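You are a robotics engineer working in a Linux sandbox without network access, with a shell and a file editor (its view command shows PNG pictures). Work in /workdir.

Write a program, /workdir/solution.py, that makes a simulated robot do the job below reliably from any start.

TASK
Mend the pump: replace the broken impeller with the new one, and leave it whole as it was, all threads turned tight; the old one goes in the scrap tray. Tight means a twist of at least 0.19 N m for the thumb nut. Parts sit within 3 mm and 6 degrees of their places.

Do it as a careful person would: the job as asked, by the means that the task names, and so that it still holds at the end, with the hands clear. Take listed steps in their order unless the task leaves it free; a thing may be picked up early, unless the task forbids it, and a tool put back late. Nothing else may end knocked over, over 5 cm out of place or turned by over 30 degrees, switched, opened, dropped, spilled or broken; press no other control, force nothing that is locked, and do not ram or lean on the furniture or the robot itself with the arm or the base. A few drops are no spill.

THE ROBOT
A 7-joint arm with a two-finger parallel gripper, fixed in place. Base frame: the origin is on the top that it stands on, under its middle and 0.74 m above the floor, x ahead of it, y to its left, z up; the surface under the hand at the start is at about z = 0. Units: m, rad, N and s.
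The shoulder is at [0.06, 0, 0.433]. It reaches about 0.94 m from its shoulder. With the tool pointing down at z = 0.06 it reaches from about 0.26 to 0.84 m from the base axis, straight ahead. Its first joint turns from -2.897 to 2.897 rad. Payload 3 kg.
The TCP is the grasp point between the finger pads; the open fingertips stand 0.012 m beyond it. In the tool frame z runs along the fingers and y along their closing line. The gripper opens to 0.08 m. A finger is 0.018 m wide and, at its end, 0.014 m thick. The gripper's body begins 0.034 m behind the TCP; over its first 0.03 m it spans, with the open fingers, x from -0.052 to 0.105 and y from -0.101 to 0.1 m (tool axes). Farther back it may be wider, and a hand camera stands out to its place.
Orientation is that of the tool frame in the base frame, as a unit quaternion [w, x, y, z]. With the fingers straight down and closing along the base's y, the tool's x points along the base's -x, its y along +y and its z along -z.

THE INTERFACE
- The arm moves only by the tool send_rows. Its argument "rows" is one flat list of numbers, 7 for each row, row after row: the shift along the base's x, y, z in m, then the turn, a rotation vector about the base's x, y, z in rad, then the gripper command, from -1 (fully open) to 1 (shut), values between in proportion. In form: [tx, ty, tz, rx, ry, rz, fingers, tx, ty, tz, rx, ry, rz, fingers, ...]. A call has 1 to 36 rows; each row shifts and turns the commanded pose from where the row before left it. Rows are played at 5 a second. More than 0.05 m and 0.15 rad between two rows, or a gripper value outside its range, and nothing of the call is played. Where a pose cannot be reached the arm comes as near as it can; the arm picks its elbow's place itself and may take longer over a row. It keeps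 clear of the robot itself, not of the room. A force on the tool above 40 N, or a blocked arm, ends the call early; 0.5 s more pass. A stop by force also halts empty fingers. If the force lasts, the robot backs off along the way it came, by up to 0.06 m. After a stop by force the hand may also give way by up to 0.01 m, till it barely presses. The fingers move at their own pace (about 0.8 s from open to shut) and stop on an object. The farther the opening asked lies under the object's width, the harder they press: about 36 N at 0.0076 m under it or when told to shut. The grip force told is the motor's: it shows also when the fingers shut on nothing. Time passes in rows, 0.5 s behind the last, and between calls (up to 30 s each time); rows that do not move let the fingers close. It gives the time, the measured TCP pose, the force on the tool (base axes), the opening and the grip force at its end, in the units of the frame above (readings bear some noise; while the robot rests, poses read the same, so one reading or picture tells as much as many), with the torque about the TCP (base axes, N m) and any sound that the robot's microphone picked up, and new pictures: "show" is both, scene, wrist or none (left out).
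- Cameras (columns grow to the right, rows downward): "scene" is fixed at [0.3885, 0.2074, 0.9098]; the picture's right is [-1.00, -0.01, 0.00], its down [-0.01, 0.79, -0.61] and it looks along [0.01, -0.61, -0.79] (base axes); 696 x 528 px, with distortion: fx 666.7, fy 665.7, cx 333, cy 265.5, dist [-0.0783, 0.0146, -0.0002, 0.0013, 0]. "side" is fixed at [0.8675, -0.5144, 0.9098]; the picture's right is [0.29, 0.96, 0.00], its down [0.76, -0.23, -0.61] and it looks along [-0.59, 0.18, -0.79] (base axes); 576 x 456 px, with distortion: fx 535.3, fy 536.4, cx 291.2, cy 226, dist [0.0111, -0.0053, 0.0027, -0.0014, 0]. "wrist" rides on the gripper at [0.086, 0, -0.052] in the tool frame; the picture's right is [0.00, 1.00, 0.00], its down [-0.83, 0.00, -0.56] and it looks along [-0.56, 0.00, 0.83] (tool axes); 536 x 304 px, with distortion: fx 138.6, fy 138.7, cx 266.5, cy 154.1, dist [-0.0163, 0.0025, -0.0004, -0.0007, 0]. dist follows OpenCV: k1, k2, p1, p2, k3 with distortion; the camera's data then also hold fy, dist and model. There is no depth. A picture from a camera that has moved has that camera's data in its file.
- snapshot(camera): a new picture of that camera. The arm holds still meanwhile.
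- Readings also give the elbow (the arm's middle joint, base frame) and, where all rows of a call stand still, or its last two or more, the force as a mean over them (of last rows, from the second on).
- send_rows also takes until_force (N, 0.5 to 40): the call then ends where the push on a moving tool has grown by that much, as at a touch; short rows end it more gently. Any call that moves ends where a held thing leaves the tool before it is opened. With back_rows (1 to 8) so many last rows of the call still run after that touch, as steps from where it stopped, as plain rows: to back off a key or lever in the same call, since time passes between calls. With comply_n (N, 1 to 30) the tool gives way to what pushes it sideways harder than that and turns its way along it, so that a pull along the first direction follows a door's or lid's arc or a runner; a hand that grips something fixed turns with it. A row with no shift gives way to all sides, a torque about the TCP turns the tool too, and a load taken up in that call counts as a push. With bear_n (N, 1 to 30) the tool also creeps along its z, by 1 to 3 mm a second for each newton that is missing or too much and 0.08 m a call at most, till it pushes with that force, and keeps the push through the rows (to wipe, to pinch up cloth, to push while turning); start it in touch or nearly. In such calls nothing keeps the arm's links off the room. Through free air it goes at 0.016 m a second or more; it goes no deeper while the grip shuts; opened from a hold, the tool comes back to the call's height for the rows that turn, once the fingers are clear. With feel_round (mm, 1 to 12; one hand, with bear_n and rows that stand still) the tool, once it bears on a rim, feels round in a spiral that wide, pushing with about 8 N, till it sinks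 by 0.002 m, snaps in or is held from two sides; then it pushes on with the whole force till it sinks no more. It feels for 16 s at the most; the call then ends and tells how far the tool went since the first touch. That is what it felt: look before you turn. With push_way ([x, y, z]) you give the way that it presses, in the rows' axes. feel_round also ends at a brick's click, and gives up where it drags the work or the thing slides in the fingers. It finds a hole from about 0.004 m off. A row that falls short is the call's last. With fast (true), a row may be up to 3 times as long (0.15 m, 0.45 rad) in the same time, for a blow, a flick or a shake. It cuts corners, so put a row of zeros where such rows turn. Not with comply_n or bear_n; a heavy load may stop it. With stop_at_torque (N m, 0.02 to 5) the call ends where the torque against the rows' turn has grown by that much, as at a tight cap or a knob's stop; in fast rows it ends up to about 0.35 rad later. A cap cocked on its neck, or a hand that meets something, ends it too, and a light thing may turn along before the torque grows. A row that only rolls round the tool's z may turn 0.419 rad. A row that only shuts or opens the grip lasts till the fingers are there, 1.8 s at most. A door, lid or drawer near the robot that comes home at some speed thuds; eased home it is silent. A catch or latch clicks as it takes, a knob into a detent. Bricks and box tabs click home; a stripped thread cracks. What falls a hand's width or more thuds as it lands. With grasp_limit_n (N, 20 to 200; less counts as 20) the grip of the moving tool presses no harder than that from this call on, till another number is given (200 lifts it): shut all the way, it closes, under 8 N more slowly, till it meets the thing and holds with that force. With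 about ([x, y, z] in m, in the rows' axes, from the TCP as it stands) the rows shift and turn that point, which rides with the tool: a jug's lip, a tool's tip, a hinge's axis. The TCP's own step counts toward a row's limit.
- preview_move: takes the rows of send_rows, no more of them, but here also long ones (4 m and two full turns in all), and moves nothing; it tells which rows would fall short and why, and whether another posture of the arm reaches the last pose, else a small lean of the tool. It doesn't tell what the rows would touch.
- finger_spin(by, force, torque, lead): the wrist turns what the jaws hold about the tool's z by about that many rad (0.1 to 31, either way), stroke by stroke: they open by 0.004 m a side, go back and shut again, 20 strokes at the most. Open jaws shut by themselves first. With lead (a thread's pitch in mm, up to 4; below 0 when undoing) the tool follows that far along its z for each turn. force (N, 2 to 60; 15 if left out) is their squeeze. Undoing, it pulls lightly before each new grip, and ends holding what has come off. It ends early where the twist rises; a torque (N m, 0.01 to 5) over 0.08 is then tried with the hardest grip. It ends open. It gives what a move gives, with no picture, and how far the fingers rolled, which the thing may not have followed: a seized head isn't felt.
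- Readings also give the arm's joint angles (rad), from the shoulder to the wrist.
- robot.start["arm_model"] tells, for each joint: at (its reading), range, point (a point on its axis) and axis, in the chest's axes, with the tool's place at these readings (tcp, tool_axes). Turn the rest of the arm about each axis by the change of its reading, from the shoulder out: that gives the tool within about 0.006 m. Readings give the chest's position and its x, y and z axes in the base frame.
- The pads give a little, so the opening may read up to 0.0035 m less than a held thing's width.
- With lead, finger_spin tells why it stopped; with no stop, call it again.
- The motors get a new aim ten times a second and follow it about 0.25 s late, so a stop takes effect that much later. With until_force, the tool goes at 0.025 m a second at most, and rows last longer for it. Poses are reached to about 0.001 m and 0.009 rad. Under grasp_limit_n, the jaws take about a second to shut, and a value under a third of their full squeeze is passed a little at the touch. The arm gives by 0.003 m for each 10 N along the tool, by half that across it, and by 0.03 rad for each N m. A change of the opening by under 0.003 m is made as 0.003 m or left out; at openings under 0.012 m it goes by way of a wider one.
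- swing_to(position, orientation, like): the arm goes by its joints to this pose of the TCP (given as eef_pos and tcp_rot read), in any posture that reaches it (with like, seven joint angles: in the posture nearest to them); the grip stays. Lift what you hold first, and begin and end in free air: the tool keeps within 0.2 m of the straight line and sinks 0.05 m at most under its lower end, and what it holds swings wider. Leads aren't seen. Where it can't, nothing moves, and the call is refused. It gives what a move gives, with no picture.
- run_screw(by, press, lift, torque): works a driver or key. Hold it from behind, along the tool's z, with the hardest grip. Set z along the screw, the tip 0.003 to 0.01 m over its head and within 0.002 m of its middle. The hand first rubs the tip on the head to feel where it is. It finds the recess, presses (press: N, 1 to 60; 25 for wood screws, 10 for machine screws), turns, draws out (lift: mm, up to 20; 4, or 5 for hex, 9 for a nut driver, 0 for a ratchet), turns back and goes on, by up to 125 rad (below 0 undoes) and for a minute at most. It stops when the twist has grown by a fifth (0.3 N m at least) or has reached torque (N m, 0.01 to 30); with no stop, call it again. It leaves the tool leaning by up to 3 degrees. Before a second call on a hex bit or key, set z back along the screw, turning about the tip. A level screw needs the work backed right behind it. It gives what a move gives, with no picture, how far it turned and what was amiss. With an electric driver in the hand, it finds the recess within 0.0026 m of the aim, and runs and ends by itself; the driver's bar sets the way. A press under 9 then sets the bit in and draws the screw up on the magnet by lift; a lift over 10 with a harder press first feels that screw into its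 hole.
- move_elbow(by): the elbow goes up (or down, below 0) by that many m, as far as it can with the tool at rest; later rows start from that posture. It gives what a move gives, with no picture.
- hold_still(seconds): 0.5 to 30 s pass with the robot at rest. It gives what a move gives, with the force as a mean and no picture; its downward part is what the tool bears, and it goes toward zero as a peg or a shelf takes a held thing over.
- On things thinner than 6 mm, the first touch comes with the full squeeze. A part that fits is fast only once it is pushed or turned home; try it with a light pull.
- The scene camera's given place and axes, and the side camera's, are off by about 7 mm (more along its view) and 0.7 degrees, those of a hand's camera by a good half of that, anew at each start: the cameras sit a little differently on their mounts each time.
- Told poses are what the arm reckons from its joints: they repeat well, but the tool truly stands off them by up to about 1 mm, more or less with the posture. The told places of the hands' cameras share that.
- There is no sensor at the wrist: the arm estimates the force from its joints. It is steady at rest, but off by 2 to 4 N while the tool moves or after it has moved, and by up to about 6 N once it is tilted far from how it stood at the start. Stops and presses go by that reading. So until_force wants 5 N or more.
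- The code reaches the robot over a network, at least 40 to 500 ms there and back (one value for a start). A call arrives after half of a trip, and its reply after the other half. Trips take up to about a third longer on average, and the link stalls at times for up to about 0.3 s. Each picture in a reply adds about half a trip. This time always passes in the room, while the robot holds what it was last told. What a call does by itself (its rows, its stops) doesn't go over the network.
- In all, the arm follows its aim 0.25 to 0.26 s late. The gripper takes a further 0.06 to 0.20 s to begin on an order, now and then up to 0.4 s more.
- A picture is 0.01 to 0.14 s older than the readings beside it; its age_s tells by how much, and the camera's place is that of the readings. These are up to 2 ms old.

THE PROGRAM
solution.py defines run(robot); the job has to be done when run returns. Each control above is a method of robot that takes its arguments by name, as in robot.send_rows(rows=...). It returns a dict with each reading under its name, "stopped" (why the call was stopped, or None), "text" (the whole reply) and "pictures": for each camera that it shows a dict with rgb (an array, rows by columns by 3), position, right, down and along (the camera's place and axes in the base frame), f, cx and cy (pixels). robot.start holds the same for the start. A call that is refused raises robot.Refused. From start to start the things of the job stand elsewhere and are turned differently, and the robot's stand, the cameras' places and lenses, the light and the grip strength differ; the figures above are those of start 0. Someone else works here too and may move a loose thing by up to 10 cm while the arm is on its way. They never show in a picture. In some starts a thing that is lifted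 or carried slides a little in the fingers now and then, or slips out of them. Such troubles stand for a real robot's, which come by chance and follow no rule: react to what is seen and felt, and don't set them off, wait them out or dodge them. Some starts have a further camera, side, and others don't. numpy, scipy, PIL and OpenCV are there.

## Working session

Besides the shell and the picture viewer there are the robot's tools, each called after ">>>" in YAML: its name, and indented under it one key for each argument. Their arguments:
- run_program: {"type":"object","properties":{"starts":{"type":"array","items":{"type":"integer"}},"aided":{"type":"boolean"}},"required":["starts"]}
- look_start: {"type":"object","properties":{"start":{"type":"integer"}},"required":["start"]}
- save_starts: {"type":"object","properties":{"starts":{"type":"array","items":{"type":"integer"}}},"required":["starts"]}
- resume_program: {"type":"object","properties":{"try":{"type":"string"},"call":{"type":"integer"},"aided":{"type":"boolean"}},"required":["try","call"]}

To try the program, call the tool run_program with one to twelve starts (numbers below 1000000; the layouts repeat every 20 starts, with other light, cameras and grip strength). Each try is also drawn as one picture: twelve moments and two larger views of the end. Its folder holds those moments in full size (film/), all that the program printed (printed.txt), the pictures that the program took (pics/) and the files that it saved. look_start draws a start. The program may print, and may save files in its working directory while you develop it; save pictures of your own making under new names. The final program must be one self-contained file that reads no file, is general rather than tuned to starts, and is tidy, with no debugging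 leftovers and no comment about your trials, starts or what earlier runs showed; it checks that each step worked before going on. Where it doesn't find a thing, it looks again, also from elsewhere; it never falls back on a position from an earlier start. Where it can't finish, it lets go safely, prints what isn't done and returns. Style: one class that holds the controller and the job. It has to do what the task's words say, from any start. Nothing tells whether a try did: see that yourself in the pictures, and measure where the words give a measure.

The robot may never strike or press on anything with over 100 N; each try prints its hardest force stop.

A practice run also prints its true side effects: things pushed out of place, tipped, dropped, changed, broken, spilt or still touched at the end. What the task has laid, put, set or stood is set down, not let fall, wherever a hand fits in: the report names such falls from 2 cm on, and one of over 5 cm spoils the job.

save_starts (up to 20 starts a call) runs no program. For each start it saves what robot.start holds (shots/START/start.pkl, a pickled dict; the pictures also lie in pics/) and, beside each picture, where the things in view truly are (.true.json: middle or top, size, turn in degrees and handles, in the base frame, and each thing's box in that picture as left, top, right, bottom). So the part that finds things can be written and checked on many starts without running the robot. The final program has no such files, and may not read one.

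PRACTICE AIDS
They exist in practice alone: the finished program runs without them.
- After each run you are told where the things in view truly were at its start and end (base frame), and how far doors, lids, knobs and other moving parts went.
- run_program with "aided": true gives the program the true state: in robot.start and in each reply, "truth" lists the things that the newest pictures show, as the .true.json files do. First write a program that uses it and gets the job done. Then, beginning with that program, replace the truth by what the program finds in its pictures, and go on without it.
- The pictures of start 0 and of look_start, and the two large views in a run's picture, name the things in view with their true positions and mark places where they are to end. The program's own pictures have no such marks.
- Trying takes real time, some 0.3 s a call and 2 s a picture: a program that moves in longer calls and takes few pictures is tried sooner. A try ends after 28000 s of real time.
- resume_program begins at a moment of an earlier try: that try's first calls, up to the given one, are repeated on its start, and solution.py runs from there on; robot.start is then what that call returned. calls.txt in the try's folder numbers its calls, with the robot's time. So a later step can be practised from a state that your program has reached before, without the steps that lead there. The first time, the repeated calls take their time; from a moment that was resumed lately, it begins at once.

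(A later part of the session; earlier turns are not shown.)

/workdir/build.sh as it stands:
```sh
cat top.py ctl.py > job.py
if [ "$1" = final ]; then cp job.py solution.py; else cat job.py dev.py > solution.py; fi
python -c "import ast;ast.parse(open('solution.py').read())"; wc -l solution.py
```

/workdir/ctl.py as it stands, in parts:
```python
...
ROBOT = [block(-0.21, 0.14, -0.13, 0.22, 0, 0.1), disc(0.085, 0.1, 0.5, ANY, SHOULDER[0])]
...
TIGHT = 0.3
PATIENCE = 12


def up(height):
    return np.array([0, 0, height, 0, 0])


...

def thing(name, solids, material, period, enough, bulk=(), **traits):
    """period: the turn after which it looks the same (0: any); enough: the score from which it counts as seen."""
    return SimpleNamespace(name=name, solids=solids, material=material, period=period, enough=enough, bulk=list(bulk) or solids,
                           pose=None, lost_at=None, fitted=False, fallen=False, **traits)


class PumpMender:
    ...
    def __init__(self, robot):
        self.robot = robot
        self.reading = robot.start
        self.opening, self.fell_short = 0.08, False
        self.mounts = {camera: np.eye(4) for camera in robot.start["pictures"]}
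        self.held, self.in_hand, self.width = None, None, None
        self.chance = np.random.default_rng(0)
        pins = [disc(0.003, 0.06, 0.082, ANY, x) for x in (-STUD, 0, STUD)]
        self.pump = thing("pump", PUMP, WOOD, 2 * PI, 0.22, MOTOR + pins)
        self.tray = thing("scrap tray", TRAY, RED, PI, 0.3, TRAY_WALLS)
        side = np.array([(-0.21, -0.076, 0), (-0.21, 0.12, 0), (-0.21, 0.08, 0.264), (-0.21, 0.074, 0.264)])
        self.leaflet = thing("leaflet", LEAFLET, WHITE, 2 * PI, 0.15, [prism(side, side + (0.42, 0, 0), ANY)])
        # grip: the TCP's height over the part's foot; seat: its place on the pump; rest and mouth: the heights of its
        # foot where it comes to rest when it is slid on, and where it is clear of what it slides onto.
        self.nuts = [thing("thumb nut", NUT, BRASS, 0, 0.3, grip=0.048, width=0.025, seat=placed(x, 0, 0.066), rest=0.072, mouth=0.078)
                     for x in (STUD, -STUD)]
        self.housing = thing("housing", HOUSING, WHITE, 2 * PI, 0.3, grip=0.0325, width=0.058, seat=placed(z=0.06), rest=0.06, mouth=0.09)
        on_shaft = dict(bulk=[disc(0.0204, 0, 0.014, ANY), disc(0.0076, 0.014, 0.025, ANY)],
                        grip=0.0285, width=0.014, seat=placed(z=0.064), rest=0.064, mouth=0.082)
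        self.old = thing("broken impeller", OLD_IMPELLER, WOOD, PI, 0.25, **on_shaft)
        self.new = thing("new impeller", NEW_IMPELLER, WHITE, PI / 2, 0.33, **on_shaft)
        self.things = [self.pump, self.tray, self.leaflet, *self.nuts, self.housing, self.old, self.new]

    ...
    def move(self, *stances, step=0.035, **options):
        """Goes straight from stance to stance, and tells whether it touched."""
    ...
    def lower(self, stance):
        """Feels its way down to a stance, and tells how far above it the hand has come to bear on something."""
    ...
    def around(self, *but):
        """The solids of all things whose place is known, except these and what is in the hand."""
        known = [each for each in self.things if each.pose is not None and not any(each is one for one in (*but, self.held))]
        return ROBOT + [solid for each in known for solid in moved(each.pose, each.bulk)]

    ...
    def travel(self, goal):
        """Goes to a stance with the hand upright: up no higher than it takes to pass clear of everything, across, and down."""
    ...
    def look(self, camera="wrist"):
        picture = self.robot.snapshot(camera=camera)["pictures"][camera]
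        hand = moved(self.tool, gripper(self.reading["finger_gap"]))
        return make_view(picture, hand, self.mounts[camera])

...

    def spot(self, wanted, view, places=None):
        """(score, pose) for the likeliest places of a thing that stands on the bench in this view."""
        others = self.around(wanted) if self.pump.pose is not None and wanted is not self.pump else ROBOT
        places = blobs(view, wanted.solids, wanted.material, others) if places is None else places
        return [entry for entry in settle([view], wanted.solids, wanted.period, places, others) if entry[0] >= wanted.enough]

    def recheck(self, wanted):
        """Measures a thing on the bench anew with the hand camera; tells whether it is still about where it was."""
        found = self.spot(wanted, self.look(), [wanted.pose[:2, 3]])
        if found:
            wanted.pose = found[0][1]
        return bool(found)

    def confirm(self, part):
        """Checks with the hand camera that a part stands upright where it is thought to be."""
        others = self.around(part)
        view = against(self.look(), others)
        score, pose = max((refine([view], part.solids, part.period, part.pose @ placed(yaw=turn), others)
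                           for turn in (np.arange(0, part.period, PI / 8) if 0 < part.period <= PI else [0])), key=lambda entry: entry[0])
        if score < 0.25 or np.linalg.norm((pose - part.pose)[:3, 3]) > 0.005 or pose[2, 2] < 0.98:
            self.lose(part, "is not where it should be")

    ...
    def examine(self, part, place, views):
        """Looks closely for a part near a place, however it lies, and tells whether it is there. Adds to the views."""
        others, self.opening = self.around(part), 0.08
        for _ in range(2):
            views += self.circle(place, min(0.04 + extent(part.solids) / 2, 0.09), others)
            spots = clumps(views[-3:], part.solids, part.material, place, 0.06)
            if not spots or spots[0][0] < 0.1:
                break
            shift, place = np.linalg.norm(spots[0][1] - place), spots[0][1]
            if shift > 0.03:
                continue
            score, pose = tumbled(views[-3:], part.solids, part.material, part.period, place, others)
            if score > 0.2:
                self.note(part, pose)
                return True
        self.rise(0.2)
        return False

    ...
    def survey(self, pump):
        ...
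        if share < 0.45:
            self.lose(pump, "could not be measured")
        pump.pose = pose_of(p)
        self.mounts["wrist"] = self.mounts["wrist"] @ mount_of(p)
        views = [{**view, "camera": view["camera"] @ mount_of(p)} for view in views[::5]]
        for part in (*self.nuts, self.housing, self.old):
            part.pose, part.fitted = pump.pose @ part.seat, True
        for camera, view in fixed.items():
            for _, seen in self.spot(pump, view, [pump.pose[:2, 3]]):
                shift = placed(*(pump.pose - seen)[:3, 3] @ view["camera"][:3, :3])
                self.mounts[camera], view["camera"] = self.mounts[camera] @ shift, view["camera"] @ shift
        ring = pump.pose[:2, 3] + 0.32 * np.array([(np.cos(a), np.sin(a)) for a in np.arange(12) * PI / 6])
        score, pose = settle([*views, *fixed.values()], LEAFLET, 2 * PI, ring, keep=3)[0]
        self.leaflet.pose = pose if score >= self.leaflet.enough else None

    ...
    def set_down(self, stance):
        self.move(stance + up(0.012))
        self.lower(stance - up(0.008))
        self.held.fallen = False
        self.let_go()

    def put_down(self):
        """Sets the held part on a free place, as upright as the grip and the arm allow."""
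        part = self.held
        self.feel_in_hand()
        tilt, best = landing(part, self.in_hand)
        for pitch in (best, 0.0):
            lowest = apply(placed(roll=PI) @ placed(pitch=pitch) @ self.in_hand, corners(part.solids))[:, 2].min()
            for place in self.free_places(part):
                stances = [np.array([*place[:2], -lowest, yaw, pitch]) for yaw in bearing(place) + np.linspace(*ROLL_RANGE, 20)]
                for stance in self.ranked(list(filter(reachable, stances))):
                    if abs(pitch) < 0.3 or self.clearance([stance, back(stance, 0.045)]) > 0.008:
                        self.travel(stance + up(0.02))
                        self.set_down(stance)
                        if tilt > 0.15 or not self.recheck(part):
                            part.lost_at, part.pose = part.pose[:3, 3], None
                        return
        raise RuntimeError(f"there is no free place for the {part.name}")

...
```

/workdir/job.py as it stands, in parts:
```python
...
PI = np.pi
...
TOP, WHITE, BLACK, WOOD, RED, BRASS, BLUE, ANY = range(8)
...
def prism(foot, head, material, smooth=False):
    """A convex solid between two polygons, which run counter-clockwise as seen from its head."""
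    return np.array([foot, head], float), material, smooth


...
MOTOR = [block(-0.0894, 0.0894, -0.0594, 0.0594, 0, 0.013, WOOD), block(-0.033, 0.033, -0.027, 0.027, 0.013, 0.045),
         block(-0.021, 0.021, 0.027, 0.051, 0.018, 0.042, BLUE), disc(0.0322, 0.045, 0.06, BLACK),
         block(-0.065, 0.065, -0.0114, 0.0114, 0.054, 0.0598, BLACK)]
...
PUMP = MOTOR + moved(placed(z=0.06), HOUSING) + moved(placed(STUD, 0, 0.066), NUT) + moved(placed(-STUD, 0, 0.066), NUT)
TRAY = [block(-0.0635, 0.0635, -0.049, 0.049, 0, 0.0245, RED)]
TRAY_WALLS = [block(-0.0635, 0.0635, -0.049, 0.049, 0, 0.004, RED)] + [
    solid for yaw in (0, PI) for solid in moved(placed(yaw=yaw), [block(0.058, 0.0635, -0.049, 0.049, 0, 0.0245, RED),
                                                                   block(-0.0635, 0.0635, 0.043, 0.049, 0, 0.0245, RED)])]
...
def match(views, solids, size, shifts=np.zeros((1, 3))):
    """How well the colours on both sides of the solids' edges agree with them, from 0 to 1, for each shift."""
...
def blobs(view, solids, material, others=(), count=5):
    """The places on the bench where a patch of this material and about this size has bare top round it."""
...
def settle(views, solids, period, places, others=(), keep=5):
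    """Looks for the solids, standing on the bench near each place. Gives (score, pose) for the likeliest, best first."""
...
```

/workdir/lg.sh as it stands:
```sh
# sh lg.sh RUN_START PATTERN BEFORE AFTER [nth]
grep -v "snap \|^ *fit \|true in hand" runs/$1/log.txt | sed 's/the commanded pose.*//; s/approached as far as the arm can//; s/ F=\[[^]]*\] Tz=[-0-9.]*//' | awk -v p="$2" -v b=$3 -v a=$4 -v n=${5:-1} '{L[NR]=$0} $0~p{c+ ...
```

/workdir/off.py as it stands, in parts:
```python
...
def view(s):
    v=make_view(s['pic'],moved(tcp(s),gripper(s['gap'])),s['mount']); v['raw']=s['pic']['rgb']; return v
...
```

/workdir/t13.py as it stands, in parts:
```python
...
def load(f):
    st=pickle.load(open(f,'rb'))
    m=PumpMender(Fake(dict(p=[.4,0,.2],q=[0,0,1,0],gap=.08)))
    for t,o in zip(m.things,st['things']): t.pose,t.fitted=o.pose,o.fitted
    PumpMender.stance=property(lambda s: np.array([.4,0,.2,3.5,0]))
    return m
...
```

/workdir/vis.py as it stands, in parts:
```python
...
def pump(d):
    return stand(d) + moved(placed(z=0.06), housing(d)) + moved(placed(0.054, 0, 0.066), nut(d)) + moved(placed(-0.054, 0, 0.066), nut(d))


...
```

```bash
cd /workdir && sed -n '108,122p;190,280p' runs/027_start82/log.txt | grep -v "snap \|^ *fit " | sed 's/the commanded pose.*//; s/ F=\[[^]]*\] Tz=[-0-9.]*//' | cut -c1-190; python moves.py 027_start82 2>/dev/null | head -30
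```

```text
      in_hand [-0.5  0.  47.4] [-0. -0. -1.]
      true in hand [ 0. -0. 23.] tilt 2
      true in hand [ 0. -0. 23.] tilt 2
#70 send18  t=128.1 p=[0.4527, -0.3845, 0.0669] y=234 pi=-0 q=[ 0.3  2.1 -0.6  0.4 -1.3] gap=0.0246 
#71 send1  t=128.9 p=[0.4511, -0.3857, 0.0594] y=234 pi=-0 q=[ 0.3  2.1 -0.6  0.3 -1.3] gap=0.0246 
#72 send7 {'until_force': 6} t=130.8 p=[0.4519, -0.3851, 0.0483] y=234 pi=-0 q=[ 0.3  2.1 -0.6  0.3 -1.3] gap=0.0246 stopped in row 6: the force on the tool changed by as much as was asked; 
#73 send3 {'until_force': 6} t=131.8 p=[0.4519, -0.385, 0.0484] y=234 pi=-0 q=[ 0.3  2.1 -0.6  0.3 -1.3] gap=0.0246 stopped in row 2: the force on the tool changed by as much as was asked; 
#74 send1  t=132.8 p=[0.4519, -0.3851, 0.0482] y=234 pi=-0 q=[ 0.3  2.1 -0.6  0.3 -1.3] gap=0.0405 
#75 send4  t=134.2 p=[0.4516, -0.3849, 0.0931] y=234 pi=-0 q=[ 0.3  2.1 -0.5  0.4 -1.3] gap=0.0405 
      settle 2 ['0.56(0.4518,-0.3848,0.0000,0.0)']
      in_hand [-1.   0.2 49.3] [ 0.   -0.01 -1.  ]
      true in hand [-0.  1. 25.] tilt 1
      true in hand [-0.  1. 25.] tilt 1
INJECT thumb nut
#124 send10  t=219.0 p=[0.3554, -0.4534, 0.2251] y=289 pi=21 q=[ 0.4  2.4 -0.9  0.1 -2.2] gap=0.0363 heard: thud, thud, thud
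#125 send1  t=220.3 p=[0.3555, -0.4533, 0.2452] y=289 pi=21 q=[ 0.5  2.4 -0.8  0.1 -2.3] gap=0.0 
#126 send1  t=221.1 p=[0.3555, -0.4533, 0.2452] y=289 pi=21 q=[ 0.5  2.4 -0.8  0.1 -2.3] gap=0.0 
! put_down  the thumb nut slipped out of the fingers
! take_off thumb nut the thumb nut slipped out of the fingers
> back_off 
#127 send1  t=222.3 p=[0.3555, -0.4533, 0.2451] y=289 pi=21 q=[ 0.5  2.4 -0.8  0.1 -2.3] gap=0.04 
> take_off thumb nut
> hunt thumb nut
      clumps [(0.12, [0.33, -0.518, 0.024]), (0.11, [0.37, -0.488, 0.024]), (0.1, [0.395, -0.483, 0.048])]
> examine thumb nut
#130 send5  t=225.6 p=[0.3547, -0.4538, 0.2449] y=289 pi=0 q=[ 0.7  2.2 -0.4  0.7 -2.6] gap=0.08 
#131 send30  t=232.4 p=[0.3675, -0.4834, 0.2449] y=84 pi=0 q=[ 0.1  2.1 -0.1  0.7  0.7] gap=0.08 
#132 send8  t=234.6 p=[0.3697, -0.4877, 0.1487] y=51 pi=-0 q=[ 0.   2.1 -0.   0.5  1.3] gap=0.08 
#134 send20  t=239.8 p=[0.3699, -0.4878, 0.1082] y=170 pi=0 q=[ 0.4  2.  -0.5  0.5 -0.5] gap=0.08 
#136 send21  t=245.4 p=[0.3697, -0.4882, 0.1279] y=290 pi=-0 q=[ 0.7  2.  -0.9  0.7 -2.4] gap=0.08 
      clumps [(0.14, [0.355, -0.498, 0.024]), (0.06, [0.425, -0.493, 0.108])]
      tumbled 0.17 (0.3497,-0.4958,0.0030,180.0) tilt 23
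#138 send30  t=258.3 p=[0.3581, -0.4935, 0.1482] y=96 pi=0 q=[ 0.2  2.1 -0.2  0.5  0.6] gap=0.08 
#139 send9  t=260.7 p=[0.3559, -0.4976, 0.1483] y=36 pi=-0 q=[-0.   2.1  0.   0.5  1.5] gap=0.08 
#141 send20  t=265.9 p=[0.3553, -0.4978, 0.0877] y=156 pi=-0 q=[ 0.3  2.  -0.5  0.4 -0.3] gap=0.08 
#143 send22  t=271.8 p=[0.3552, -0.4978, 0.1281] y=276 pi=0 q=[ 0.7  2.  -0.9  0.6 -2.2] gap=0.08 
      clumps [(0.11, [0.31, -0.533, 0.024]), (0.1, [0.35, -0.503, 0.024]), (0.1, [0.34, -0.528, 0.048])]
#145 send4  t=273.7 p=[0.355, -0.4974, 0.2004] y=276 pi=-0 q=[ 0.8  2.1 -0.7  0.7 -2.2] gap=0.08 
#146 send4  t=275.2 p=[0.3555, -0.4968, 0.3402] y=276 pi=0 q=[ 1.1  2.  -0.4  1.  -2.4] gap=0.08 
#147 swin0 {'position': [0.3555, -0.4968, 0.34], 'orientation': [4.54739747668648e-17, 0.7426463662588356, -0.6696837870835366, -4.1006305314636537e-17], 'like': [-1.0342041331590406, 0.0, 0
#148 send16  t=281.5 p=[0.274, -0.3965, 0.3405] y=167 pi=-0 q=[ 0.   2.5  0.   0.8 -0.9] gap=0.08 
      clumps [(0.31, [0.62, -0.753, 0.108]), (0.31, [0.545, -0.798, 0.012]), (0.2, [0.34, -0.513, 0.024])]
> examine thumb nut
#151 send21  t=288.3 p=[0.3408, -0.5113, 0.3404] y=26 pi=0 q=[0.  2.  0.  0.9 1.6] gap=0.08 
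#152 send6  t=290.1 p=[0.3404, -0.5134, 0.1481] y=26 pi=0 q=[ 0.   2.1 -0.   0.5  1.6] gap=0.08 
#154 send20  t=295.4 p=[0.3405, -0.513, 0.0883] y=146 pi=-0 q=[ 0.3  2.  -0.5  0.5 -0.1] gap=0.08 
#156 send21  t=301.2 p=[0.3406, -0.5122, 0.1282] y=266 pi=-0 q=[ 0.7  2.  -0.9  0.7 -2. ] gap=0.08 
      clumps [(0.11, [0.33, -0.533, 0.036]), (0.07, [0.33, -0.558, 0.096]), (0.06, [0.375, -0.513, 0.108])]
      tumbled 0.11 (0.3272,-0.5344,0.0301,72.3) tilt 61
#158 send30  t=313.5 p=[0.3317, -0.5301, 0.1497] y=71 pi=0 q=[ 0.2  2.  -0.2  0.5  0.9] gap=0.08 
#159 send7  t=315.5 p=[0.3301, -0.5335, 0.1502] y=23 pi=0 q=[ 0.   2.  -0.   0.5  1.6] gap=0.08 
#161 send20  t=320.7 p=[0.3304, -0.533, 0.1102] y=144 pi=-0 q=[ 0.4  2.  -0.5  0.5 -0.1] gap=0.08 
#163 send22  t=326.5 p=[0.3304, -0.5328, 0.1002] y=263 pi=0 q=[ 0.7  1.9 -0.9  0.7 -2. ] gap=0.08 
#164 move0 {'by': 0.3} t=327.9 p=[0.3303, -0.5325, 0.1002] y=263 pi=0 q=[ 0.2  2.  -0.3  0.5 -2.3] gap=0.08 out of reach, approached as far as the arm can: row 1
      clumps [(0.14, [0.335, -0.518, 0.024]), (0.07, [0.325, -0.578, 0.096])]
      tumbled 0.13 (0.3317,-0.5190,0.0190,124.1) tilt 46
#166 send5  t=334.5 p=[0.3303, -0.5322, 0.1999] y=263 pi=0 q=[ 0.3  2.  -0.3  0.6 -2.4] gap=0.08 
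#167 send5  t=336.2 p=[0.3306, -0.5325, 0.3399] y=263 pi=0 q=[ 0.4  2.  -0.1  0.9 -2.5] gap=0.08 
#168 send24  t=341.6 p=[0.4235, -0.2116, 0.3405] y=101 pi=0 q=[0.7 2.6 0.3 0.8 0.6] gap=0.08 
      clumps [(0.3, [0.545, -0.803, 0.012]), (0.2, [0.335, -0.518, 0.024]), (0.17, [0.46, -0.383, 0.024])]
> examine thumb nut
#171 send5  t=345.2 p=[0.4605, -0.3823, 0.3396] y=70 pi=-0 q=[ 0.6  2.2 -0.1  0.9  1.2] gap=0.08 
#172 send8  t=347.4 p=[0.4609, -0.382, 0.0888] y=70 pi=0 q=[ 0.3  2.1 -0.6  0.4  1.6] gap=0.08 
#174 send19  t=352.4 p=[0.4609, -0.3821, 0.0883] y=190 pi=0 q=[ 0.7  2.1 -1.   0.6 -0.3] gap=0.08 
#175 move0 {'by': 0.3} t=353.8 p=[0.461, -0.3821, 0.0883] y=190 pi=0 q=[ 0.2  2.1 -0.4  0.4 -0.6] gap=0.08 out of reach, approached as far as the arm can: row 1
#177 send19  t=358.8 p=[0.4612, -0.382, 0.0887] y=310 pi=-0 q=[ 0.6  2.1 -0.9  0.5 -2.4] gap=0.08 
#178 move0 {'by': 0.3} t=360.1 p=[0.4611, -0.3821, 0.0882] y=310 pi=-0 q=[ 0.2  2.1 -0.4  0.4 -2.7] gap=0.08 out of reach, approached as far as the arm can: row 1
      clumps [(0.11, [0.46, -0.388, 0.012]), (0.08, [0.415, -0.398, 0.072]), (0.07, [0.43, -0.328, 0.096])]
      tumbled 0.23 (0.4518,-0.3846,0.0001,172.8) tilt 0
      truth [('thumb nut', [0.562, -0.809, 0.011], 84), ('thumb nut', [0.452, -0.386, 0.025], 0)]
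> take_off housing
#180 send16  t=370.0 p=[0.3112, -0.4652, 0.1383] y=225 pi=-0 q=[ 0.   2.3 -0.   0.4 -1.8] gap=0.0729 
== 027_start82 drops at [123, 187, 274]
   new impeller 187 -> 192 [ 0.217 -0.316  0.013] 0 -> [ 0.201 -0.318  0.013] 0
   pump housing 271 -> 278 [ 0.375 -0.284  0.03 ] 0 -> [ 0.418 -0.194  0.03 ] 0
```

```bash
cd /workdir && cat > t26.py <<'E'
import glob,re,pickle,numpy as np
from collections import defaultdict
D=defaultdict(list)
for f in sorted(glob.glob('runs/02[0-9]*/log.txt')):
    ls=open(f).read().split('\n'); ctx=''
    for i,l in enumerate(ls):
        if l.startswith('> ') and l.split()[1] not in ('feel_in_hand','ease'): ctx=l[2:].strip()
        if 'snap' in l and l.startswith('#'): cam=l.split()[-1]
        m=re.match(r"\s+settle (\d+) \['([\d.]+)",l)
        if m: D[ctx,m[1],cam].append((float(m[2]),f[5:-8]))
for k,v in sorted(D.items()):
    v.sort(); print(k,len(v),' '.join(f'{s:.2f}' for s,_ in v[:12]),'| med',v[len(v)//2][0])
E
python t26.py
```

```text
('confirm broken impeller', '1', 'wrist') 28 0.38 0.38 0.39 0.42 0.42 0.43 0.43 0.43 0.43 0.45 0.46 0.49 | med 0.51
('pick_up broken impeller', '1', 'wrist') 2 0.39 0.45 | med 0.45
('pick_up broken impeller', '4', 'wrist') 18 0.07 0.07 0.08 0.36 0.41 0.44 0.45 0.46 0.47 0.47 0.47 0.47 | med 0.47
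('pick_up housing', '7', 'wrist') 114 0.32 0.34 0.34 0.35 0.35 0.36 0.37 0.37 0.38 0.38 0.38 0.39 | med 0.47
('pick_up new impeller', '5', 'wrist') 111 0.00 0.01 0.01 0.01 0.26 0.32 0.34 0.34 0.38 0.40 0.40 0.40 | med 0.5
('pick_up thumb nut', '2', 'wrist') 193 0.01 0.01 0.01 0.01 0.01 0.02 0.08 0.11 0.11 0.13 0.13 0.34 | med 0.56
('put_down', '2', 'wrist') 110 0.32 0.33 0.35 0.37 0.38 0.39 0.39 0.39 0.43 0.43 0.45 0.45 | med 0.56
('put_down', '4', 'wrist') 7 0.49 0.50 0.51 0.52 0.54 0.54 0.55 | med 0.52
('put_down', '5', 'wrist') 2 0.55 0.62 | med 0.62
('put_down', '7', 'wrist') 45 0.32 0.41 0.42 0.43 0.44 0.44 0.44 0.44 0.45 0.46 0.46 0.47 | med 0.52
('reaches', '2', 'wrist') 22 0.36 0.40 0.43 0.44 0.47 0.48 0.48 0.49 0.50 0.51 0.52 0.52 | med 0.52
('reaches', '7', 'wrist') 1 0.46 | med 0.46
('scrap broken impeller', '1', 'wrist') 83 0.33 0.33 0.35 0.37 0.37 0.37 0.37 0.38 0.38 0.38 0.39 0.39 | med 0.46
('search new impeller', '5', 'scene') 60 0.14 0.33 0.41 0.42 0.46 0.48 0.49 0.49 0.50 0.51 0.51 0.52 | med 0.55
('search new impeller', '5', 'side') 48 0.17 0.17 0.19 0.20 0.20 0.36 0.44 0.44 0.49 0.50 0.51 0.51 | med 0.53
('search new impeller', '5', 'wrist') 60 0.17 0.17 0.20 0.22 0.25 0.27 0.28 0.30 0.30 0.30 0.31 0.32 | med 0.45
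('search pump', '1', 'wrist') 60 0.20 0.21 0.21 0.23 0.23 0.23 0.23 0.25 0.25 0.25 0.26 0.27 | med 0.33
('search pump', '16', 'scene') 60 0.37 0.38 0.39 0.39 0.41 0.42 0.42 0.42 0.42 0.42 0.43 0.43 | med 0.47
('search pump', '16', 'side') 48 0.39 0.39 0.39 0.41 0.41 0.42 0.42 0.42 0.44 0.44 0.44 0.45 | med 0.51
('search pump', '16', 'wrist') 228 0.07 0.08 0.09 0.09 0.10 0.15 0.27 0.28 0.28 0.30 0.36 0.36 | med 0.47
('search scrap tray', '1', 'scene') 61 0.06 0.08 0.13 0.16 0.18 0.25 0.26 0.28 0.30 0.34 0.36 0.37 | med 0.5
('search scrap tray', '1', 'side') 49 0.11 0.11 0.14 0.16 0.20 0.20 0.23 0.24 0.26 0.34 0.34 0.35 | med 0.46
('search scrap tray', '1', 'wrist') 61 0.09 0.09 0.10 0.10 0.13 0.18 0.23 0.25 0.27 0.38 0.38 0.42 | med 0.48
```

```bash
cd /workdir && grep -n "^! \|^> scrap\|meet the robot" runs/027_start86/log.txt | cut -c1-150 | head -30; n=$(grep -n "meet the robot" runs/027_start86/log.txt | head -1 | cut -d: -f1); sed -n "$((n-12)),$((n+22))p" runs/027_start86/log.txt | grep -v "snap \|^ *fit " | sed 's/ F=\[[^]]*\] Tz=[-0-9.]*//' | cut -c1-330; grep -l "meet the robot" runs/02*/log.txt
```

```text
119:! put_down  the thumb nut slipped out of the fingers
120:! take_off thumb nut the thumb nut slipped out of the fingers
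178:! put_down  the thumb nut slipped out of the fingers
179:! set_right thumb nut the thumb nut slipped out of the fingers
180:! take_off thumb nut the thumb nut slipped out of the fingers
416:> scrap broken impeller
439:#247 send14  t=523.1 p=[0.1855, -0.1911, 0.0599] y=228 pi=-0 q=[ 0.1  3.   0.1 -0.3 -1.9] F=[1.8, 0.0, 2.4] Tz=0.24 gap=0.0133 out of reach, appro
440:! scrap broken impeller the arm does not reach that far
473:> scrap broken impeller
511:#275 send14  t=572.1 p=[0.189, -0.1883, 0.0609] y=214 pi=-0 q=[-0.5  2.9 -1.  -0.3 -0.7] F=[1.1, -1.3, 0.3] Tz=0.26 gap=0.0134 out of reach, appro
512:! scrap broken impeller the arm does not reach that far
545:> scrap broken impeller
583:#303 send14  t=616.4 p=[0.1891, -0.1896, 0.0609] y=224 pi=0 q=[-0.   3.  -0.1 -0.3 -1.7] F=[0.0, 0.0, 1.6] Tz=0.32 gap=0.0132 out of reach, approa
584:! scrap broken impeller the arm does not reach that far
617:> scrap broken impeller
654:#330 send14  t=658.7 p=[0.1902, -0.1901, 0.0602] y=215 pi=-0 q=[-0.4  2.9 -0.8 -0.3 -1. ] F=[1.1, 0.2, 2.6] Tz=0.23 gap=0.0132 out of reach, appro
655:! scrap broken impeller the arm does not reach that far
688:> scrap broken impeller
725:#357 send27  t=703.8 p=[0.188, -0.1897, 0.0562] y=196 pi=-0 q=[-0.3  3.  -0.4 -0.4 -0.9] F=[1.2, -2.0, 2.5] Tz=0.17 gap=0.0137 out of reach, appro
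726:! scrap broken impeller the arm does not reach that far
759:> scrap broken impeller
      true in hand [-1. -0. 15.] tilt 10
      in_hand [-0.3 -0.  28.1] [-0.  0. -1.]
#247 send14  t=523.1 p=[0.1855, -0.1911, 0.0599] y=228 pi=-0 q=[ 0.1  3.   0.1 -0.3 -1.9] gap=0.0133 out of reach, approached as far as the arm can: row 7 (row 7: the arm would meet the robot's body; short by 0.002 m and 0.122 rad)
! scrap broken impeller the arm does not reach that far
> back_off 
#248 send15  t=526.8 p=[0.1853, -0.1913, 0.341] y=228 pi=-1 q=[-0.1  3.  -0.1  1.2 -1.8] gap=0.0133 
#249 swin0 {'position': [0.1853, -0.1913, 0.34], 'orientation': [-0.018079251045266274, -0.4034839132400788, 0.9080736673260295, 0.11079750514867479], 'like': [-0.9909196814397834, 0.0, 0.0, 2.4, 0.0, 0.8, -1.8271763535405792]} t=527.8 p=[0.1854, -0.1913, 0.3408] y=228 pi=0 q=[-0.   3.  -0.   1.2 -1.8] gap=0.0133 
> put_down 
> feel_in_hand 
      true in hand [-1. -0. 16.] tilt 13
      in_hand [-0.9 -0.  28.8] [-0.  0. -1.]
      true in hand [-1. -0. 15.] tilt 13
      true in hand [-1. -0. 15.] tilt 13
runs/027_start86/log.txt
```

```bash
cd /workdir && sed -n "416,440p;688,726p;759,830p" runs/027_start86/log.txt | grep -v "snap \|^ *fit \|true in\|in_hand" | sed 's/ F=\[[^]]*\] Tz=[-0-9.]*//; s/the commanded pose.*//; s/approached as far as the arm can//' | cut -c1-230; for r in runs/02[0-9]_start{26,46,66}; do echo $r; grep -A14 "^> scrap" $r/log.txt | grep send | tail -1 | cut -c1-150; done 2>/dev/null
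```

```text
> scrap broken impeller
#239 send13  t=507.2 p=[0.5007, -0.1114, 0.1371] y=210 pi=-0 q=[-0.1  2.5  0.1  0.3 -0.8] gap=0.0288 
#240 send1  t=508.1 p=[0.4991, -0.1102, 0.1231] y=210 pi=0 q=[-0.1  2.5  0.1  0.2 -0.8] gap=0.0288 
#241 send11 {'until_force': 6} t=511.0 p=[0.4999, -0.1096, 0.092] y=210 pi=0 q=[-0.   2.5  0.1  0.2 -0.8] gap=0.0288 
#242 send1  t=512.3 p=[0.4996, -0.11, 0.0921] y=210 pi=-0 q=[-0.   2.5  0.1  0.1 -0.8] gap=0.0134 
#243 send6 {'until_force': 15} t=514.1 p=[0.4989, -0.1101, 0.1221] y=210 pi=0 q=[-0.1  2.5  0.1  0.2 -0.8] gap=0.0132 
#244 send22  t=519.8 p=[0.1814, -0.1939, 0.0718] y=266 pi=-1 q=[-0.   3.  -0.1 -0.1 -2.4] gap=0.0133 
      settle 1 ['0.48(0.1870,-0.1822,0.0000,145.6)']
#247 send14  t=523.1 p=[0.1855, -0.1911, 0.0599] y=228 pi=-0 q=[ 0.1  3.   0.1 -0.3 -1.9] gap=0.0133 out of reach, : row 7 (row 7: the arm would meet the robot's body; short by 0.002 m and 0.122 rad)
! scrap broken impeller the arm does not reach that far
> scrap broken impeller
> pick_up broken impeller
#346 send4  t=684.0 p=[0.3902, -0.2412, 0.0733] y=194 pi=0 q=[ 0.   2.6 -0.3  0.  -0.6] gap=0.0382 
      settle 4 ['0.47(0.3904,-0.2407,0.0000,49.1)']
#348 send3  t=686.1 p=[0.39, -0.2397, 0.0737] y=184 pi=0 q=[ 0.   2.6 -0.2  0.  -0.5] gap=0.0382 
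#349 send1  t=687.0 p=[0.3905, -0.2406, 0.0587] y=184 pi=0 q=[-0.   2.6 -0.2 -0.  -0.5] gap=0.0382 
#350 send11 {'until_force': 6} t=689.9 p=[0.3907, -0.2409, 0.0287] y=184 pi=-0 q=[-0.   2.5 -0.2 -0.1 -0.5] gap=0.0382 
> confirm broken impeller
      refine 0.45 [ 0.5  0.  -0.7] (0.3908,-0.2407,-0.0007,44.5) tilt 0
      refine 0.46 [ 0.6  0.1 -0.8] (0.3910,-0.2407,-0.0008,80.0) tilt 0
      refine 0.46 [ 0.5  0.1 -0.7] (0.3909,-0.2407,-0.0007,89.4) tilt 0
      refine 0.44 [ 0.5  0.  -0.7] (0.3908,-0.2407,-0.0007,116.7) tilt 0
      refine 0.43 [ 0.3  0.1 -0.6] (0.3906,-0.2407,-0.0006,129.6) tilt 0
      refine 0.53 [ 0.5  0.  -0.7] (0.3909,-0.2407,-0.0007,162.1) tilt 0
      refine 0.53 [ 0.5  0.  -0.7] (0.3908,-0.2407,-0.0007,-178.6) tilt 0
      refine 0.52 [ 0.5  0.  -0.7] (0.3909,-0.2407,-0.0007,-152.3) tilt 0
#352 send1  t=692.4 p=[0.3907, -0.2409, 0.0289] y=184 pi=-0 q=[-0.   2.5 -0.2 -0.1 -0.5] gap=0.0137 
#353 send4 {'until_force': 15} t=693.9 p=[0.391, -0.2408, 0.0489] y=184 pi=-0 q=[ 0.   2.5 -0.2 -0.  -0.5] gap=0.0137 
#354 send17  t=698.3 p=[0.1881, -0.1899, 0.0731] y=86 pi=-1 q=[ 0.1  3.   0.3 -0.1  0.4] gap=0.0137 
      settle 1 ['0.38(0.1843,-0.1815,0.0000,145.7)']
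#357 send27  t=703.8 p=[0.188, -0.1897, 0.0562] y=196 pi=-0 q=[-0.3  3.  -0.4 -0.4 -0.9] gap=0.0137 out of reach, : row 18 (row 18: the arm would meet the robot's body; short by 0.001 m and 0.122 rad)
! scrap broken impeller the arm does not reach that far
> scrap broken impeller
> pick_up broken impeller
#373 send5  t=729.1 p=[0.3885, -0.2415, 0.0731] y=186 pi=-0 q=[ 0.   2.6 -0.2  0.  -0.6] gap=0.0377 
      settle 4 ['0.56(0.3883,-0.2414,0.0000,-175.4)']
#375 send2  t=731.0 p=[0.3884, -0.2415, 0.0745] y=185 pi=-0 q=[ 0.   2.6 -0.2  0.  -0.6] gap=0.0377 
#376 send1  t=731.8 p=[0.3883, -0.2411, 0.0578] y=185 pi=0 q=[-0.   2.6 -0.2 -0.  -0.6] gap=0.0377 
#377 send10 {'until_force': 6} t=734.5 p=[0.388, -0.2412, 0.0285] y=185 pi=0 q=[-0.   2.5 -0.2 -0.1 -0.6] gap=0.0377 
> confirm broken impeller
      refine 0.58 [ 1.4  0.  -0.7] (0.3897,-0.2414,-0.0007,-175.1) tilt 1
      refine 0.54 [ 1.3  0.  -0.7] (0.3896,-0.2414,-0.0007,-152.7) tilt 0
      refine 0.46 [ 1.3  0.  -0.7] (0.3896,-0.2414,-0.0007,-130.0) tilt 0
      refine 0.48 [ 1.3  0.  -0.7] (0.3896,-0.2414,-0.0007,-106.7) tilt 0
      refine 0.5 [ 1.4  0.1 -0.9] (0.3897,-0.2413,-0.0009,-85.4) tilt 0
      refine 0.47 [ 1.4  0.  -0.8] (0.3897,-0.2414,-0.0008,-66.4) tilt 0
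      refine 0.45 [ 1.3  0.1 -0.6] (0.3896,-0.2413,-0.0006,-43.5) tilt 0
      refine 0.53 [ 1.3  0.  -0.7] (0.3896,-0.2414,-0.0007,-17.2) tilt 0
#379 send1  t=737.0 p=[0.3879, -0.2412, 0.0286] y=185 pi=0 q=[-0.   2.5 -0.2 -0.1 -0.6] gap=0.014 
#380 send4 {'until_force': 15} t=738.5 p=[0.3884, -0.2412, 0.0487] y=185 pi=0 q=[-0.   2.6 -0.2 -0.  -0.6] gap=0.014 
#381 send13  t=742.1 p=[0.1879, -0.1879, 0.0735] y=176 pi=-0 q=[-0.1  3.  -0.3 -0.1 -0.7] gap=0.014 
      settle 1 ['0.53(0.1860,-0.1846,0.0000,145.7)']
#384 send1  t=744.2 p=[0.1907, -0.1919, 0.0449] y=175 pi=-0 q=[-0.2  3.  -0.3 -0.4 -0.7] gap=0.014 
#385 send7 {'until_force': 6} t=746.1 p=[0.1906, -0.1913, 0.0337] y=175 pi=0 q=[-0.2  2.9 -0.2 -0.4 -0.7] gap=0.014 stopped in row 6: the force on the tool changed by as much as was asked; 
#386 send3 {'until_force': 6} t=747.2 p=[0.1903, -0.1916, 0.0336] y=175 pi=0 q=[-0.2  2.9 -0.3 -0.4 -0.7] gap=0.014 stopped in row 2: the force on the tool changed by as much as was asked; 
#387 send1  t=748.5 p=[0.1904, -0.1916, 0.0335] y=175 pi=1 q=[-0.2  2.9 -0.3 -0.4 -0.7] gap=0.03 
#388 send3  t=749.8 p=[0.1921, -0.1944, 0.0795] y=175 pi=0 q=[-0.1  3.  -0.3 -0.1 -0.6] gap=0.03 
> confirm broken impeller
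      refine 0.59 [ 0.1 -2.3 -0.7] (0.1894,-0.1920,0.0038,174.3) tilt 1
      refine 0.51 [ 0.4 -2.2 -0.9] (0.1897,-0.1919,0.0035,-167.8) tilt 0
      refine 0.49 [ 0.4 -2.3 -0.9] (0.1897,-0.1920,0.0036,-133.9) tilt 0
      refine 0.51 [ 0.4 -2.3 -0.7] (0.1897,-0.1920,0.0037,-116.3) tilt 0
      refine 0.48 [ 0.3 -2.2 -0.7] (0.1897,-0.1919,0.0037,-96.1) tilt 0
      refine 0.5 [ 0.5 -2.2 -1. ] (0.1898,-0.1919,0.0035,-65.2) tilt 0
      refine 0.51 [ 0.3 -2.1 -0.7] (0.1897,-0.1918,0.0038,-53.6) tilt 0
      refine 0.48 [ 0.  -2.1 -0.6] (0.1894,-0.1918,0.0038,-25.2) tilt 1
      settle 1 ['0.54(0.1838,-0.1824,0.0000,145.8)']
> refit new impeller
> pick_up new impeller
#391 send11  t=755.1 p=[0.4833, -0.2987, 0.0726] y=211 pi=0 q=[ 0.1  2.2 -0.4  0.3 -0.9] gap=0.038 
      settle 5 ['0.59(0.4838,-0.2982,0.0000,30.3)']
#393 send2  t=757.0 p=[0.4838, -0.2982, 0.0738] y=210 pi=-0 q=[ 0.2  2.2 -0.4  0.3 -0.9] gap=0.038 
#394 send1  t=757.9 p=[0.4837, -0.2977, 0.0583] y=210 pi=0 q=[ 0.1  2.2 -0.4  0.2 -0.9] gap=0.038 
#395 send10 {'until_force': 6} t=760.6 p=[0.4834, -0.2986, 0.0283] y=211 pi=-0 q=[ 0.1  2.2 -0.4  0.2 -0.9] gap=0.038 
> confirm new impeller
      refine 0.5 [ 0.4  0.5 -0.5] (0.4843,-0.2977,-0.0005,30.7) tilt 0
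      refine 0.38 [ 0.4  0.4 -0.3] (0.4842,-0.2978,-0.0003,51.8) tilt 1
      refine 0.31 [ 0.3  0.4 -0.2] (0.4842,-0.2978,-0.0002,74.7) tilt 1
      refine 0.37 [ 0.5  0.5 -0.3] (0.4843,-0.2977,-0.0003,101.6) tilt 1
#397 send1  t=762.8 p=[0.4834, -0.2986, 0.0285] y=211 pi=-0 q=[ 0.1  2.2 -0.4  0.2 -0.9] gap=0.014 
#398 send4 {'until_force': 15} t=764.3 p=[0.4839, -0.2989, 0.0487] y=211 pi=-0 q=[ 0.1  2.2 -0.4  0.2 -0.9] gap=0.014 
> slide_on new impeller
#399 send16  t=768.4 p=[0.4983, -0.1105, 0.1203] y=180 pi=-0 q=[ 0.1  2.5 -0.2  0.2 -0.1] gap=0.014 
runs/02[0-9]_start26
runs/020_start46
#158 send18  t=262.0 p=[0.1876, -0.1855, 0.1123] y=176 pi=0 q=[ 0.2  3.  -0.7] F=[1.1, -0.1, -1.4] Tz=0.11 gap=0.0132 
runs/025_start66
#187 send20  t=397.6 p=[0.1873, -0.1885, 0.1126] y=266 pi=-0 q=[ 0.1  3.  -0.1  0.3 -2.4] F=[0.8, 1.8, 0.0] Tz=0.1 gap=0.0133 
```

```bash
cd /workdir && python - <<'E'
s=open('ctl.py').read()
def rep(a,b):
    global s
    assert s.count(a)==1,(a,s.count(a)); s=s.replace(a,b)
rep('''    def spot(self, wanted, view, places=None):
        """(score, pose) for the likeliest places of a thing that stands on the bench in this view."""
        others = self.around(wanted) if self.pump.pose is not None and wanted is not self.pump else ROBOT
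        places = blobs(view, wanted.solids, wanted.material, others) if places is None else places
        return [entry for entry in settle([view], wanted.solids, wanted.period, places, others) if entry[0] >= wanted.enough]
''','''    def spot(self, wanted, view, place=None):
        """(score, pose) for the likeliest places of a thing that stands on the bench, anywhere in this view or near a place."""
        others = self.around(wanted) if self.pump.pose is not None and wanted is not self.pump else ROBOT
        places, enough = (blobs(view, wanted.solids, wanted.material, others), wanted.enough) if place is None else ([place], SEEN)
        return [entry for entry in settle([view], wanted.solids, wanted.period, places, others) if entry[0] >= enough]
''')
rep("self.spot(wanted, self.look(), [wanted.pose[:2, 3]])","self.spot(wanted, self.look(), wanted.pose[:2, 3])")
rep("self.spot(pump, view, [pump.pose[:2, 3]])","self.spot(pump, view, pump.pose[:2, 3])")
rep("PATIENCE = 12\n","SEEN = 0.2\nPATIENCE = 12\n")
rep("if score < 0.25 or np.linalg.norm","if score < 0.75 * SEEN or np.linalg.norm")
rep("spots[0][0] < 0.1:","spots[0][0] < 0.08:")
rep('''            if score > 0.2:
''','''            twins = [each.pose for each in self.things if each.solids is part.solids and each.pose is not None]
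            if score > SEEN and all(np.linalg.norm((pose - twin)[:3, 3]) > 0.01 for twin in twins):
''')
rep('''        self.move(stance + up(0.012))
        self.lower(stance - up(0.008))''','''        self.travel(stance + up(0.02))
        self.move(stance + up(0.012))
        self.lower(stance - up(0.008))''')
rep('''                        self.travel(stance + up(0.02))
                        self.set_down(stance)''','''                        self.set_down(stance)''')
# 'enough' is only needed for the things that are searched for
rep('''def thing(name, solids, material, period, enough, bulk=(), **traits):
    """period: the turn after which it looks the same (0: any); enough: the score from which it counts as seen."""
    return SimpleNamespace(name=name, solids=solids, material=material, period=period, enough=enough, bulk=list(bulk) or solids,
''','''def thing(name, solids, material, period, bulk=(), **traits):
    """period: the turn after which it looks the same (0: any); bulk: the solids that the hand keeps clear of."""
    return SimpleNamespace(name=name, solids=solids, material=material, period=period, bulk=list(bulk) or solids,
''')
rep('''        self.pump = thing("pump", PUMP, WOOD, 2 * PI, 0.22, MOTOR + pins)
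        self.tray = thing("scrap tray", TRAY, RED, PI, 0.3, TRAY_WALLS)''','''        # enough: the score from which a thing that is looked for all over the bench counts as found.
        self.pump = thing("pump", PUMP, WOOD, 2 * PI, MOTOR + pins, enough=0.22)
        self.tray = thing("scrap tray", TRAY, RED, PI, TRAY_WALLS, enough=0.3)''')
rep('''2 * PI, 0.15, [prism(side, side + (0.42, 0, 0), ANY)])''','''2 * PI, [prism(side, side + (0.42, 0, 0), ANY)], enough=0.15)''')
rep("NUT, BRASS, 0, 0.3, grip","NUT, BRASS, 0, grip")
rep("HOUSING, WHITE, 2 * PI, 0.3, grip","HOUSING, WHITE, 2 * PI, grip")
rep("WOOD, PI, 0.25, **on_shaft","WOOD, PI, **on_shaft")
rep("WHITE, PI / 2, 0.33, **on_shaft","WHITE, PI / 2, enough=0.33, **on_shaft")
open('ctl.py','w').write(s)
E
sh build.sh; cat > t27.py <<'E'
import glob,re,pickle,numpy as np
for f in sorted(glob.glob('runs/025*/log.txt')):
    ls=open(f).read().split('\n'); d=f[:-8]
    ns=sorted(int(x.split('/')[-1][:-4]) for x in glob.glob(d+'/snaps/[0-9]*.pkl'))
    T={}
    for n in ns:
        for t in pickle.load(open(f'{d}/snaps/{n}.pkl','rb'))['truth'] or []:
            T.setdefault(t['name'],[]).append(t.get('turn'))
    print(d[5:],{k:(v[0],v[-1]) for k,v in T.items() if 'mpeller' in k or 'pump' in k})
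E
python t27.py; cat start0/pics/000_scene.json | head -c 1500
```

```text
1302 solution.py
025_start60 {'new impeller': (None, None), 'pump housing': (None, None), 'broken impeller': (None, None)}
025_start61 {'new impeller': (None, None), 'pump housing': (None, None), 'broken impeller': (None, None)}
025_start62 {'new impeller': (None, None), 'pump housing': (None, None), 'broken impeller': (None, None)}
025_start63 {'new impeller': (None, None), 'pump housing': (None, None), 'broken impeller': (None, None)}
025_start64 {'new impeller': (None, None), 'pump housing': (None, None), 'broken impeller': (None, None)}
025_start65 {'new impeller': (None, None), 'pump housing': (None, None), 'broken impeller': (None, None)}
025_start66 {'new impeller': (None, None), 'pump housing': (None, None), 'broken impeller': (None, None)}
025_start67 {'new impeller': (None, None), 'pump housing': (None, None), 'broken impeller': (None, None)}
025_start68 {'new impeller': (None, None), 'pump housing': (None, None), 'broken impeller': (None, None)}
025_start69 {'new impeller': (None, None), 'pump housing': (None, None), 'broken impeller': (None, None)}
025_start70 {'new impeller': (None, None), 'pump housing': (None, None), 'broken impeller': (None, None)}
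025_start71 {'new impeller': (None, None), 'pump housing': (None, None), 'broken impeller': (None, None)}
{"position": [0.3885, 0.2074, 0.9098], "right": [-1.0, -0.0086, 0.0], "down": [-0.0068, 0.7887, -0.6147], "along": [0.0053, -0.6147, -0.7887], "f": 666.7, "cx": 333.0, "cy": 265.5, "fy": 665.7, "dist": [-0.0783, 0.0146, -0.0002, 0.0013, 0], "model": "radial", "age_s": 0.034}
```

```bash
cd /workdir && python - <<'E'
import glob,pickle
d='runs/025_start60'
ns=sorted(int(x.split('/')[-1][:-4]) for x in glob.glob(d+'/snaps/[0-9]*.pkl'))
seen={}
for n in ns:
    for t in pickle.load(open(f'{d}/snaps/{n}.pkl','rb'))['truth'] or []:
        seen.setdefault(t['name'],[]).append(t)
for k,v in seen.items(): print(k,'\n  ',v[0],'\n  ',v[-1])
E
```

```text
new impeller 
   {'name': 'new impeller', 'centre': [0.48, -0.314, 0.013], 'size': [0.04, 0.04, 0.025], 'yaw': 127.0, 'tilt': 0, 'foot_top_z': [0.0, 0.025]} 
   {'name': 'new impeller', 'centre': [0.417, -0.432, 0.077], 'size': [0.04, 0.04, 0.025], 'yaw': 42.0, 'tilt': 0, 'foot_top_z': [0.064, 0.089]}
pump housing 
   {'name': 'pump housing', 'centre': [0.427, -0.421, 0.09], 'size': [0.132, 0.086, 0.06], 'yaw': 135.0, 'tilt': 0, 'foot_top_z': [0.06, 0.12]} 
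   {'name': 'pump housing', 'centre': [0.427, -0.422, 0.09], 'size': [0.132, 0.086, 0.06], 'yaw': 135.0, 'tilt': 0, 'foot_top_z': [0.06, 0.12]}
thumb nut 
   {'name': 'thumb nut', 'centre': [0.455, -0.47, 0.091], 'size': [0.026, 0.026, 0.05], 'yaw': 135.0, 'tilt': 0, 'foot_top_z': [0.066, 0.116]} 
   {'name': 'thumb nut', 'centre': [0.379, -0.393, 0.091], 'size': [0.026, 0.026, 0.05], 'yaw': 39.0, 'tilt': 0, 'foot_top_z': [0.066, 0.116]}
scrap 
   {'name': 'scrap', 'top': [0.114, -0.214, 0.004], 'size': [0.116, 0.086], 'yaw': 124.0} 
   {'name': 'scrap', 'top': [0.114, -0.214, 0.004], 'size': [0.116, 0.086], 'yaw': 124.0}
broken impeller 
   {'name': 'broken impeller', 'centre': [0.417, -0.431, 0.077], 'size': [0.04, 0.04, 0.025], 'yaw': 135.0, 'tilt': 0, 'foot_top_z': [0.064, 0.089]} 
   {'name': 'broken impeller', 'centre': [0.116, -0.222, 0.017], 'size': [0.04, 0.04, 0.025], 'yaw': -145.0, 'tilt': 0, 'foot_top_z': [0.004, 0.029]}
leaflet 
   {'name': 'leaflet', 'centre': [0.274, -0.672, 0.133], 'size': [0.42, 0.193, 0.265], 'yaw': 130.0, 'tilt': 0, 'foot_top_z': [0.0, 0.265]} 
   {'name': 'leaflet', 'centre': [0.274, -0.672, 0.133], 'size': [0.42, 0.193, 0.265], 'yaw': 130.0, 'tilt': 0, 'foot_top_z': [0.0, 0.265]}
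scrap tray 
   {'name': 'scrap tray', 'centre': [0.114, -0.214, 0.013], 'size': [0.13, 0.1, 0.025], 'yaw': 124.0, 'tilt': 0, 'foot_top_z': [0.0, 0.025]} 
   {'name': 'scrap tray', 'centre': [0.114, -0.214, 0.013], 'size': [0.13, 0.1, 0.025], 'yaw': 124.0, 'tilt': 0, 'foot_top_z': [0.0, 0.025]}
```

```bash
cd /workdir && cat > t27.py <<'E'
import glob,re,pickle,numpy as np,sys
for f in sorted(glob.glob(f'runs/{sys.argv[1]}*/log.txt')):
    d=f[:-8]
    ns=sorted(int(x.split('/')[-1][:-4]) for x in glob.glob(d+'/snaps/[0-9]*.pkl'))
    T={}
    for n in ns:
        for t in pickle.load(open(f'{d}/snaps/{n}.pkl','rb'))['truth'] or []:
            T.setdefault(t['name'],[]).append(t)
    try:
        b,n,h=T['broken impeller'],T['new impeller'],T['pump housing']
        print(d[5:],'imp dyaw',(n[-1]['yaw']-b[0]['yaw']+45)%90-45,np.round(1e3*np.subtract(n[-1]['centre'],b[0]['centre'])),'old-housing',b[0]['yaw']-h[0]['yaw'],'housing',h[-1]['yaw']-h[0]['yaw'],np.round(1e3*np.subtract(h[-1]['centre'],h[0]['centre'])))
    except KeyError as e: print(d,e)
E
python t27.py '02[57]'
```

```text
025_start60 imp dyaw -3.0 [ 0. -1.  0.] old-housing 0.0 housing 0.0 [ 0. -1.  0.]
025_start61 imp dyaw 3.0 [-1.  0.  0.] old-housing 0.0 housing 0.0 [0. 0. 0.]
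025_start62 imp dyaw 0.0 [0. 1. 0.] old-housing 0.0 housing 0.0 [-1.  1.  0.]
025_start63 imp dyaw -5.0 [ 0. -1.  0.] old-housing 0.0 housing 0.0 [-1.  0.  0.]
025_start64 imp dyaw 4.0 [0. 0. 0.] old-housing 0.0 housing 0.0 [0. 0. 0.]
025_start65 imp dyaw 0.0 [1. 0. 0.] old-housing 0.0 housing 0.0 [1. 0. 0.]
025_start66 imp dyaw 0.0 [0. 0. 0.] old-housing 0.0 housing 0.0 [1. 0. 0.]
025_start67 imp dyaw 0.0 [0. 0. 0.] old-housing 0.0 housing 0.0 [0. 0. 0.]
025_start68 imp dyaw 0.0 [0. 0. 0.] old-housing 0.0 housing 0.0 [0. 1. 0.]
025_start69 imp dyaw -5.0 [0. 0. 0.] old-housing 0.0 housing 0.0 [ 0. -1.  0.]
025_start70 imp dyaw -4.0 [0. 0. 0.] old-housing 0.0 housing 0.0 [0. 1. 0.]
025_start71 imp dyaw 3.0 [0. 0. 0.] old-housing 0.0 housing 0.0 [0. 0. 0.]
027_start80 imp dyaw 1.0 [0. 0. 0.] old-housing 0.0 housing 0.0 [ 0. -1.  0.]
027_start81 imp dyaw 0.0 [0. 0. 0.] old-housing 0.0 housing 0.0 [ 0. -1.  0.]
027_start82 imp dyaw -4.0 [0. 1. 0.] old-housing 0.0 housing 0.0 [0. 0. 0.]
027_start83 imp dyaw -1.0 [ 0. -1.  0.] old-housing 0.0 housing 0.0 [-1. -1.  0.]
027_start84 imp dyaw -1.0 [ 0. -1.  0.] old-housing 0.0 housing 0.0 [0. 0. 0.]
027_start85 imp dyaw 3.0 [0. 0. 0.] old-housing 0.0 housing 0.0 [-1.  0.  0.]
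027_start86 imp dyaw -1.0 [0. 0. 0.] old-housing 0.0 housing 360.0 [-1. -1.  0.]
027_start92 imp dyaw 7.0 [0. 0. 0.] old-housing 0.0 housing 0.0 [-1.  0.  0.]
027_start95 imp dyaw 2.0 [ 0. -1.  0.] old-housing 0.0 housing 0.0 [ 1. -1.  0.]
027_start97 imp dyaw 2.0 [ 0. -1.  0.] old-housing 0.0 housing 0.0 [-1.  0.  0.]
027_start98 imp dyaw -3.0 [0. 0. 0.] old-housing 0.0 housing -68.0 [-218.   75.  -60.]
027_start99 imp dyaw 1.0 [ 1. -1.  0.] old-housing 0.0 housing 0.0 [1. 1. 0.]
```

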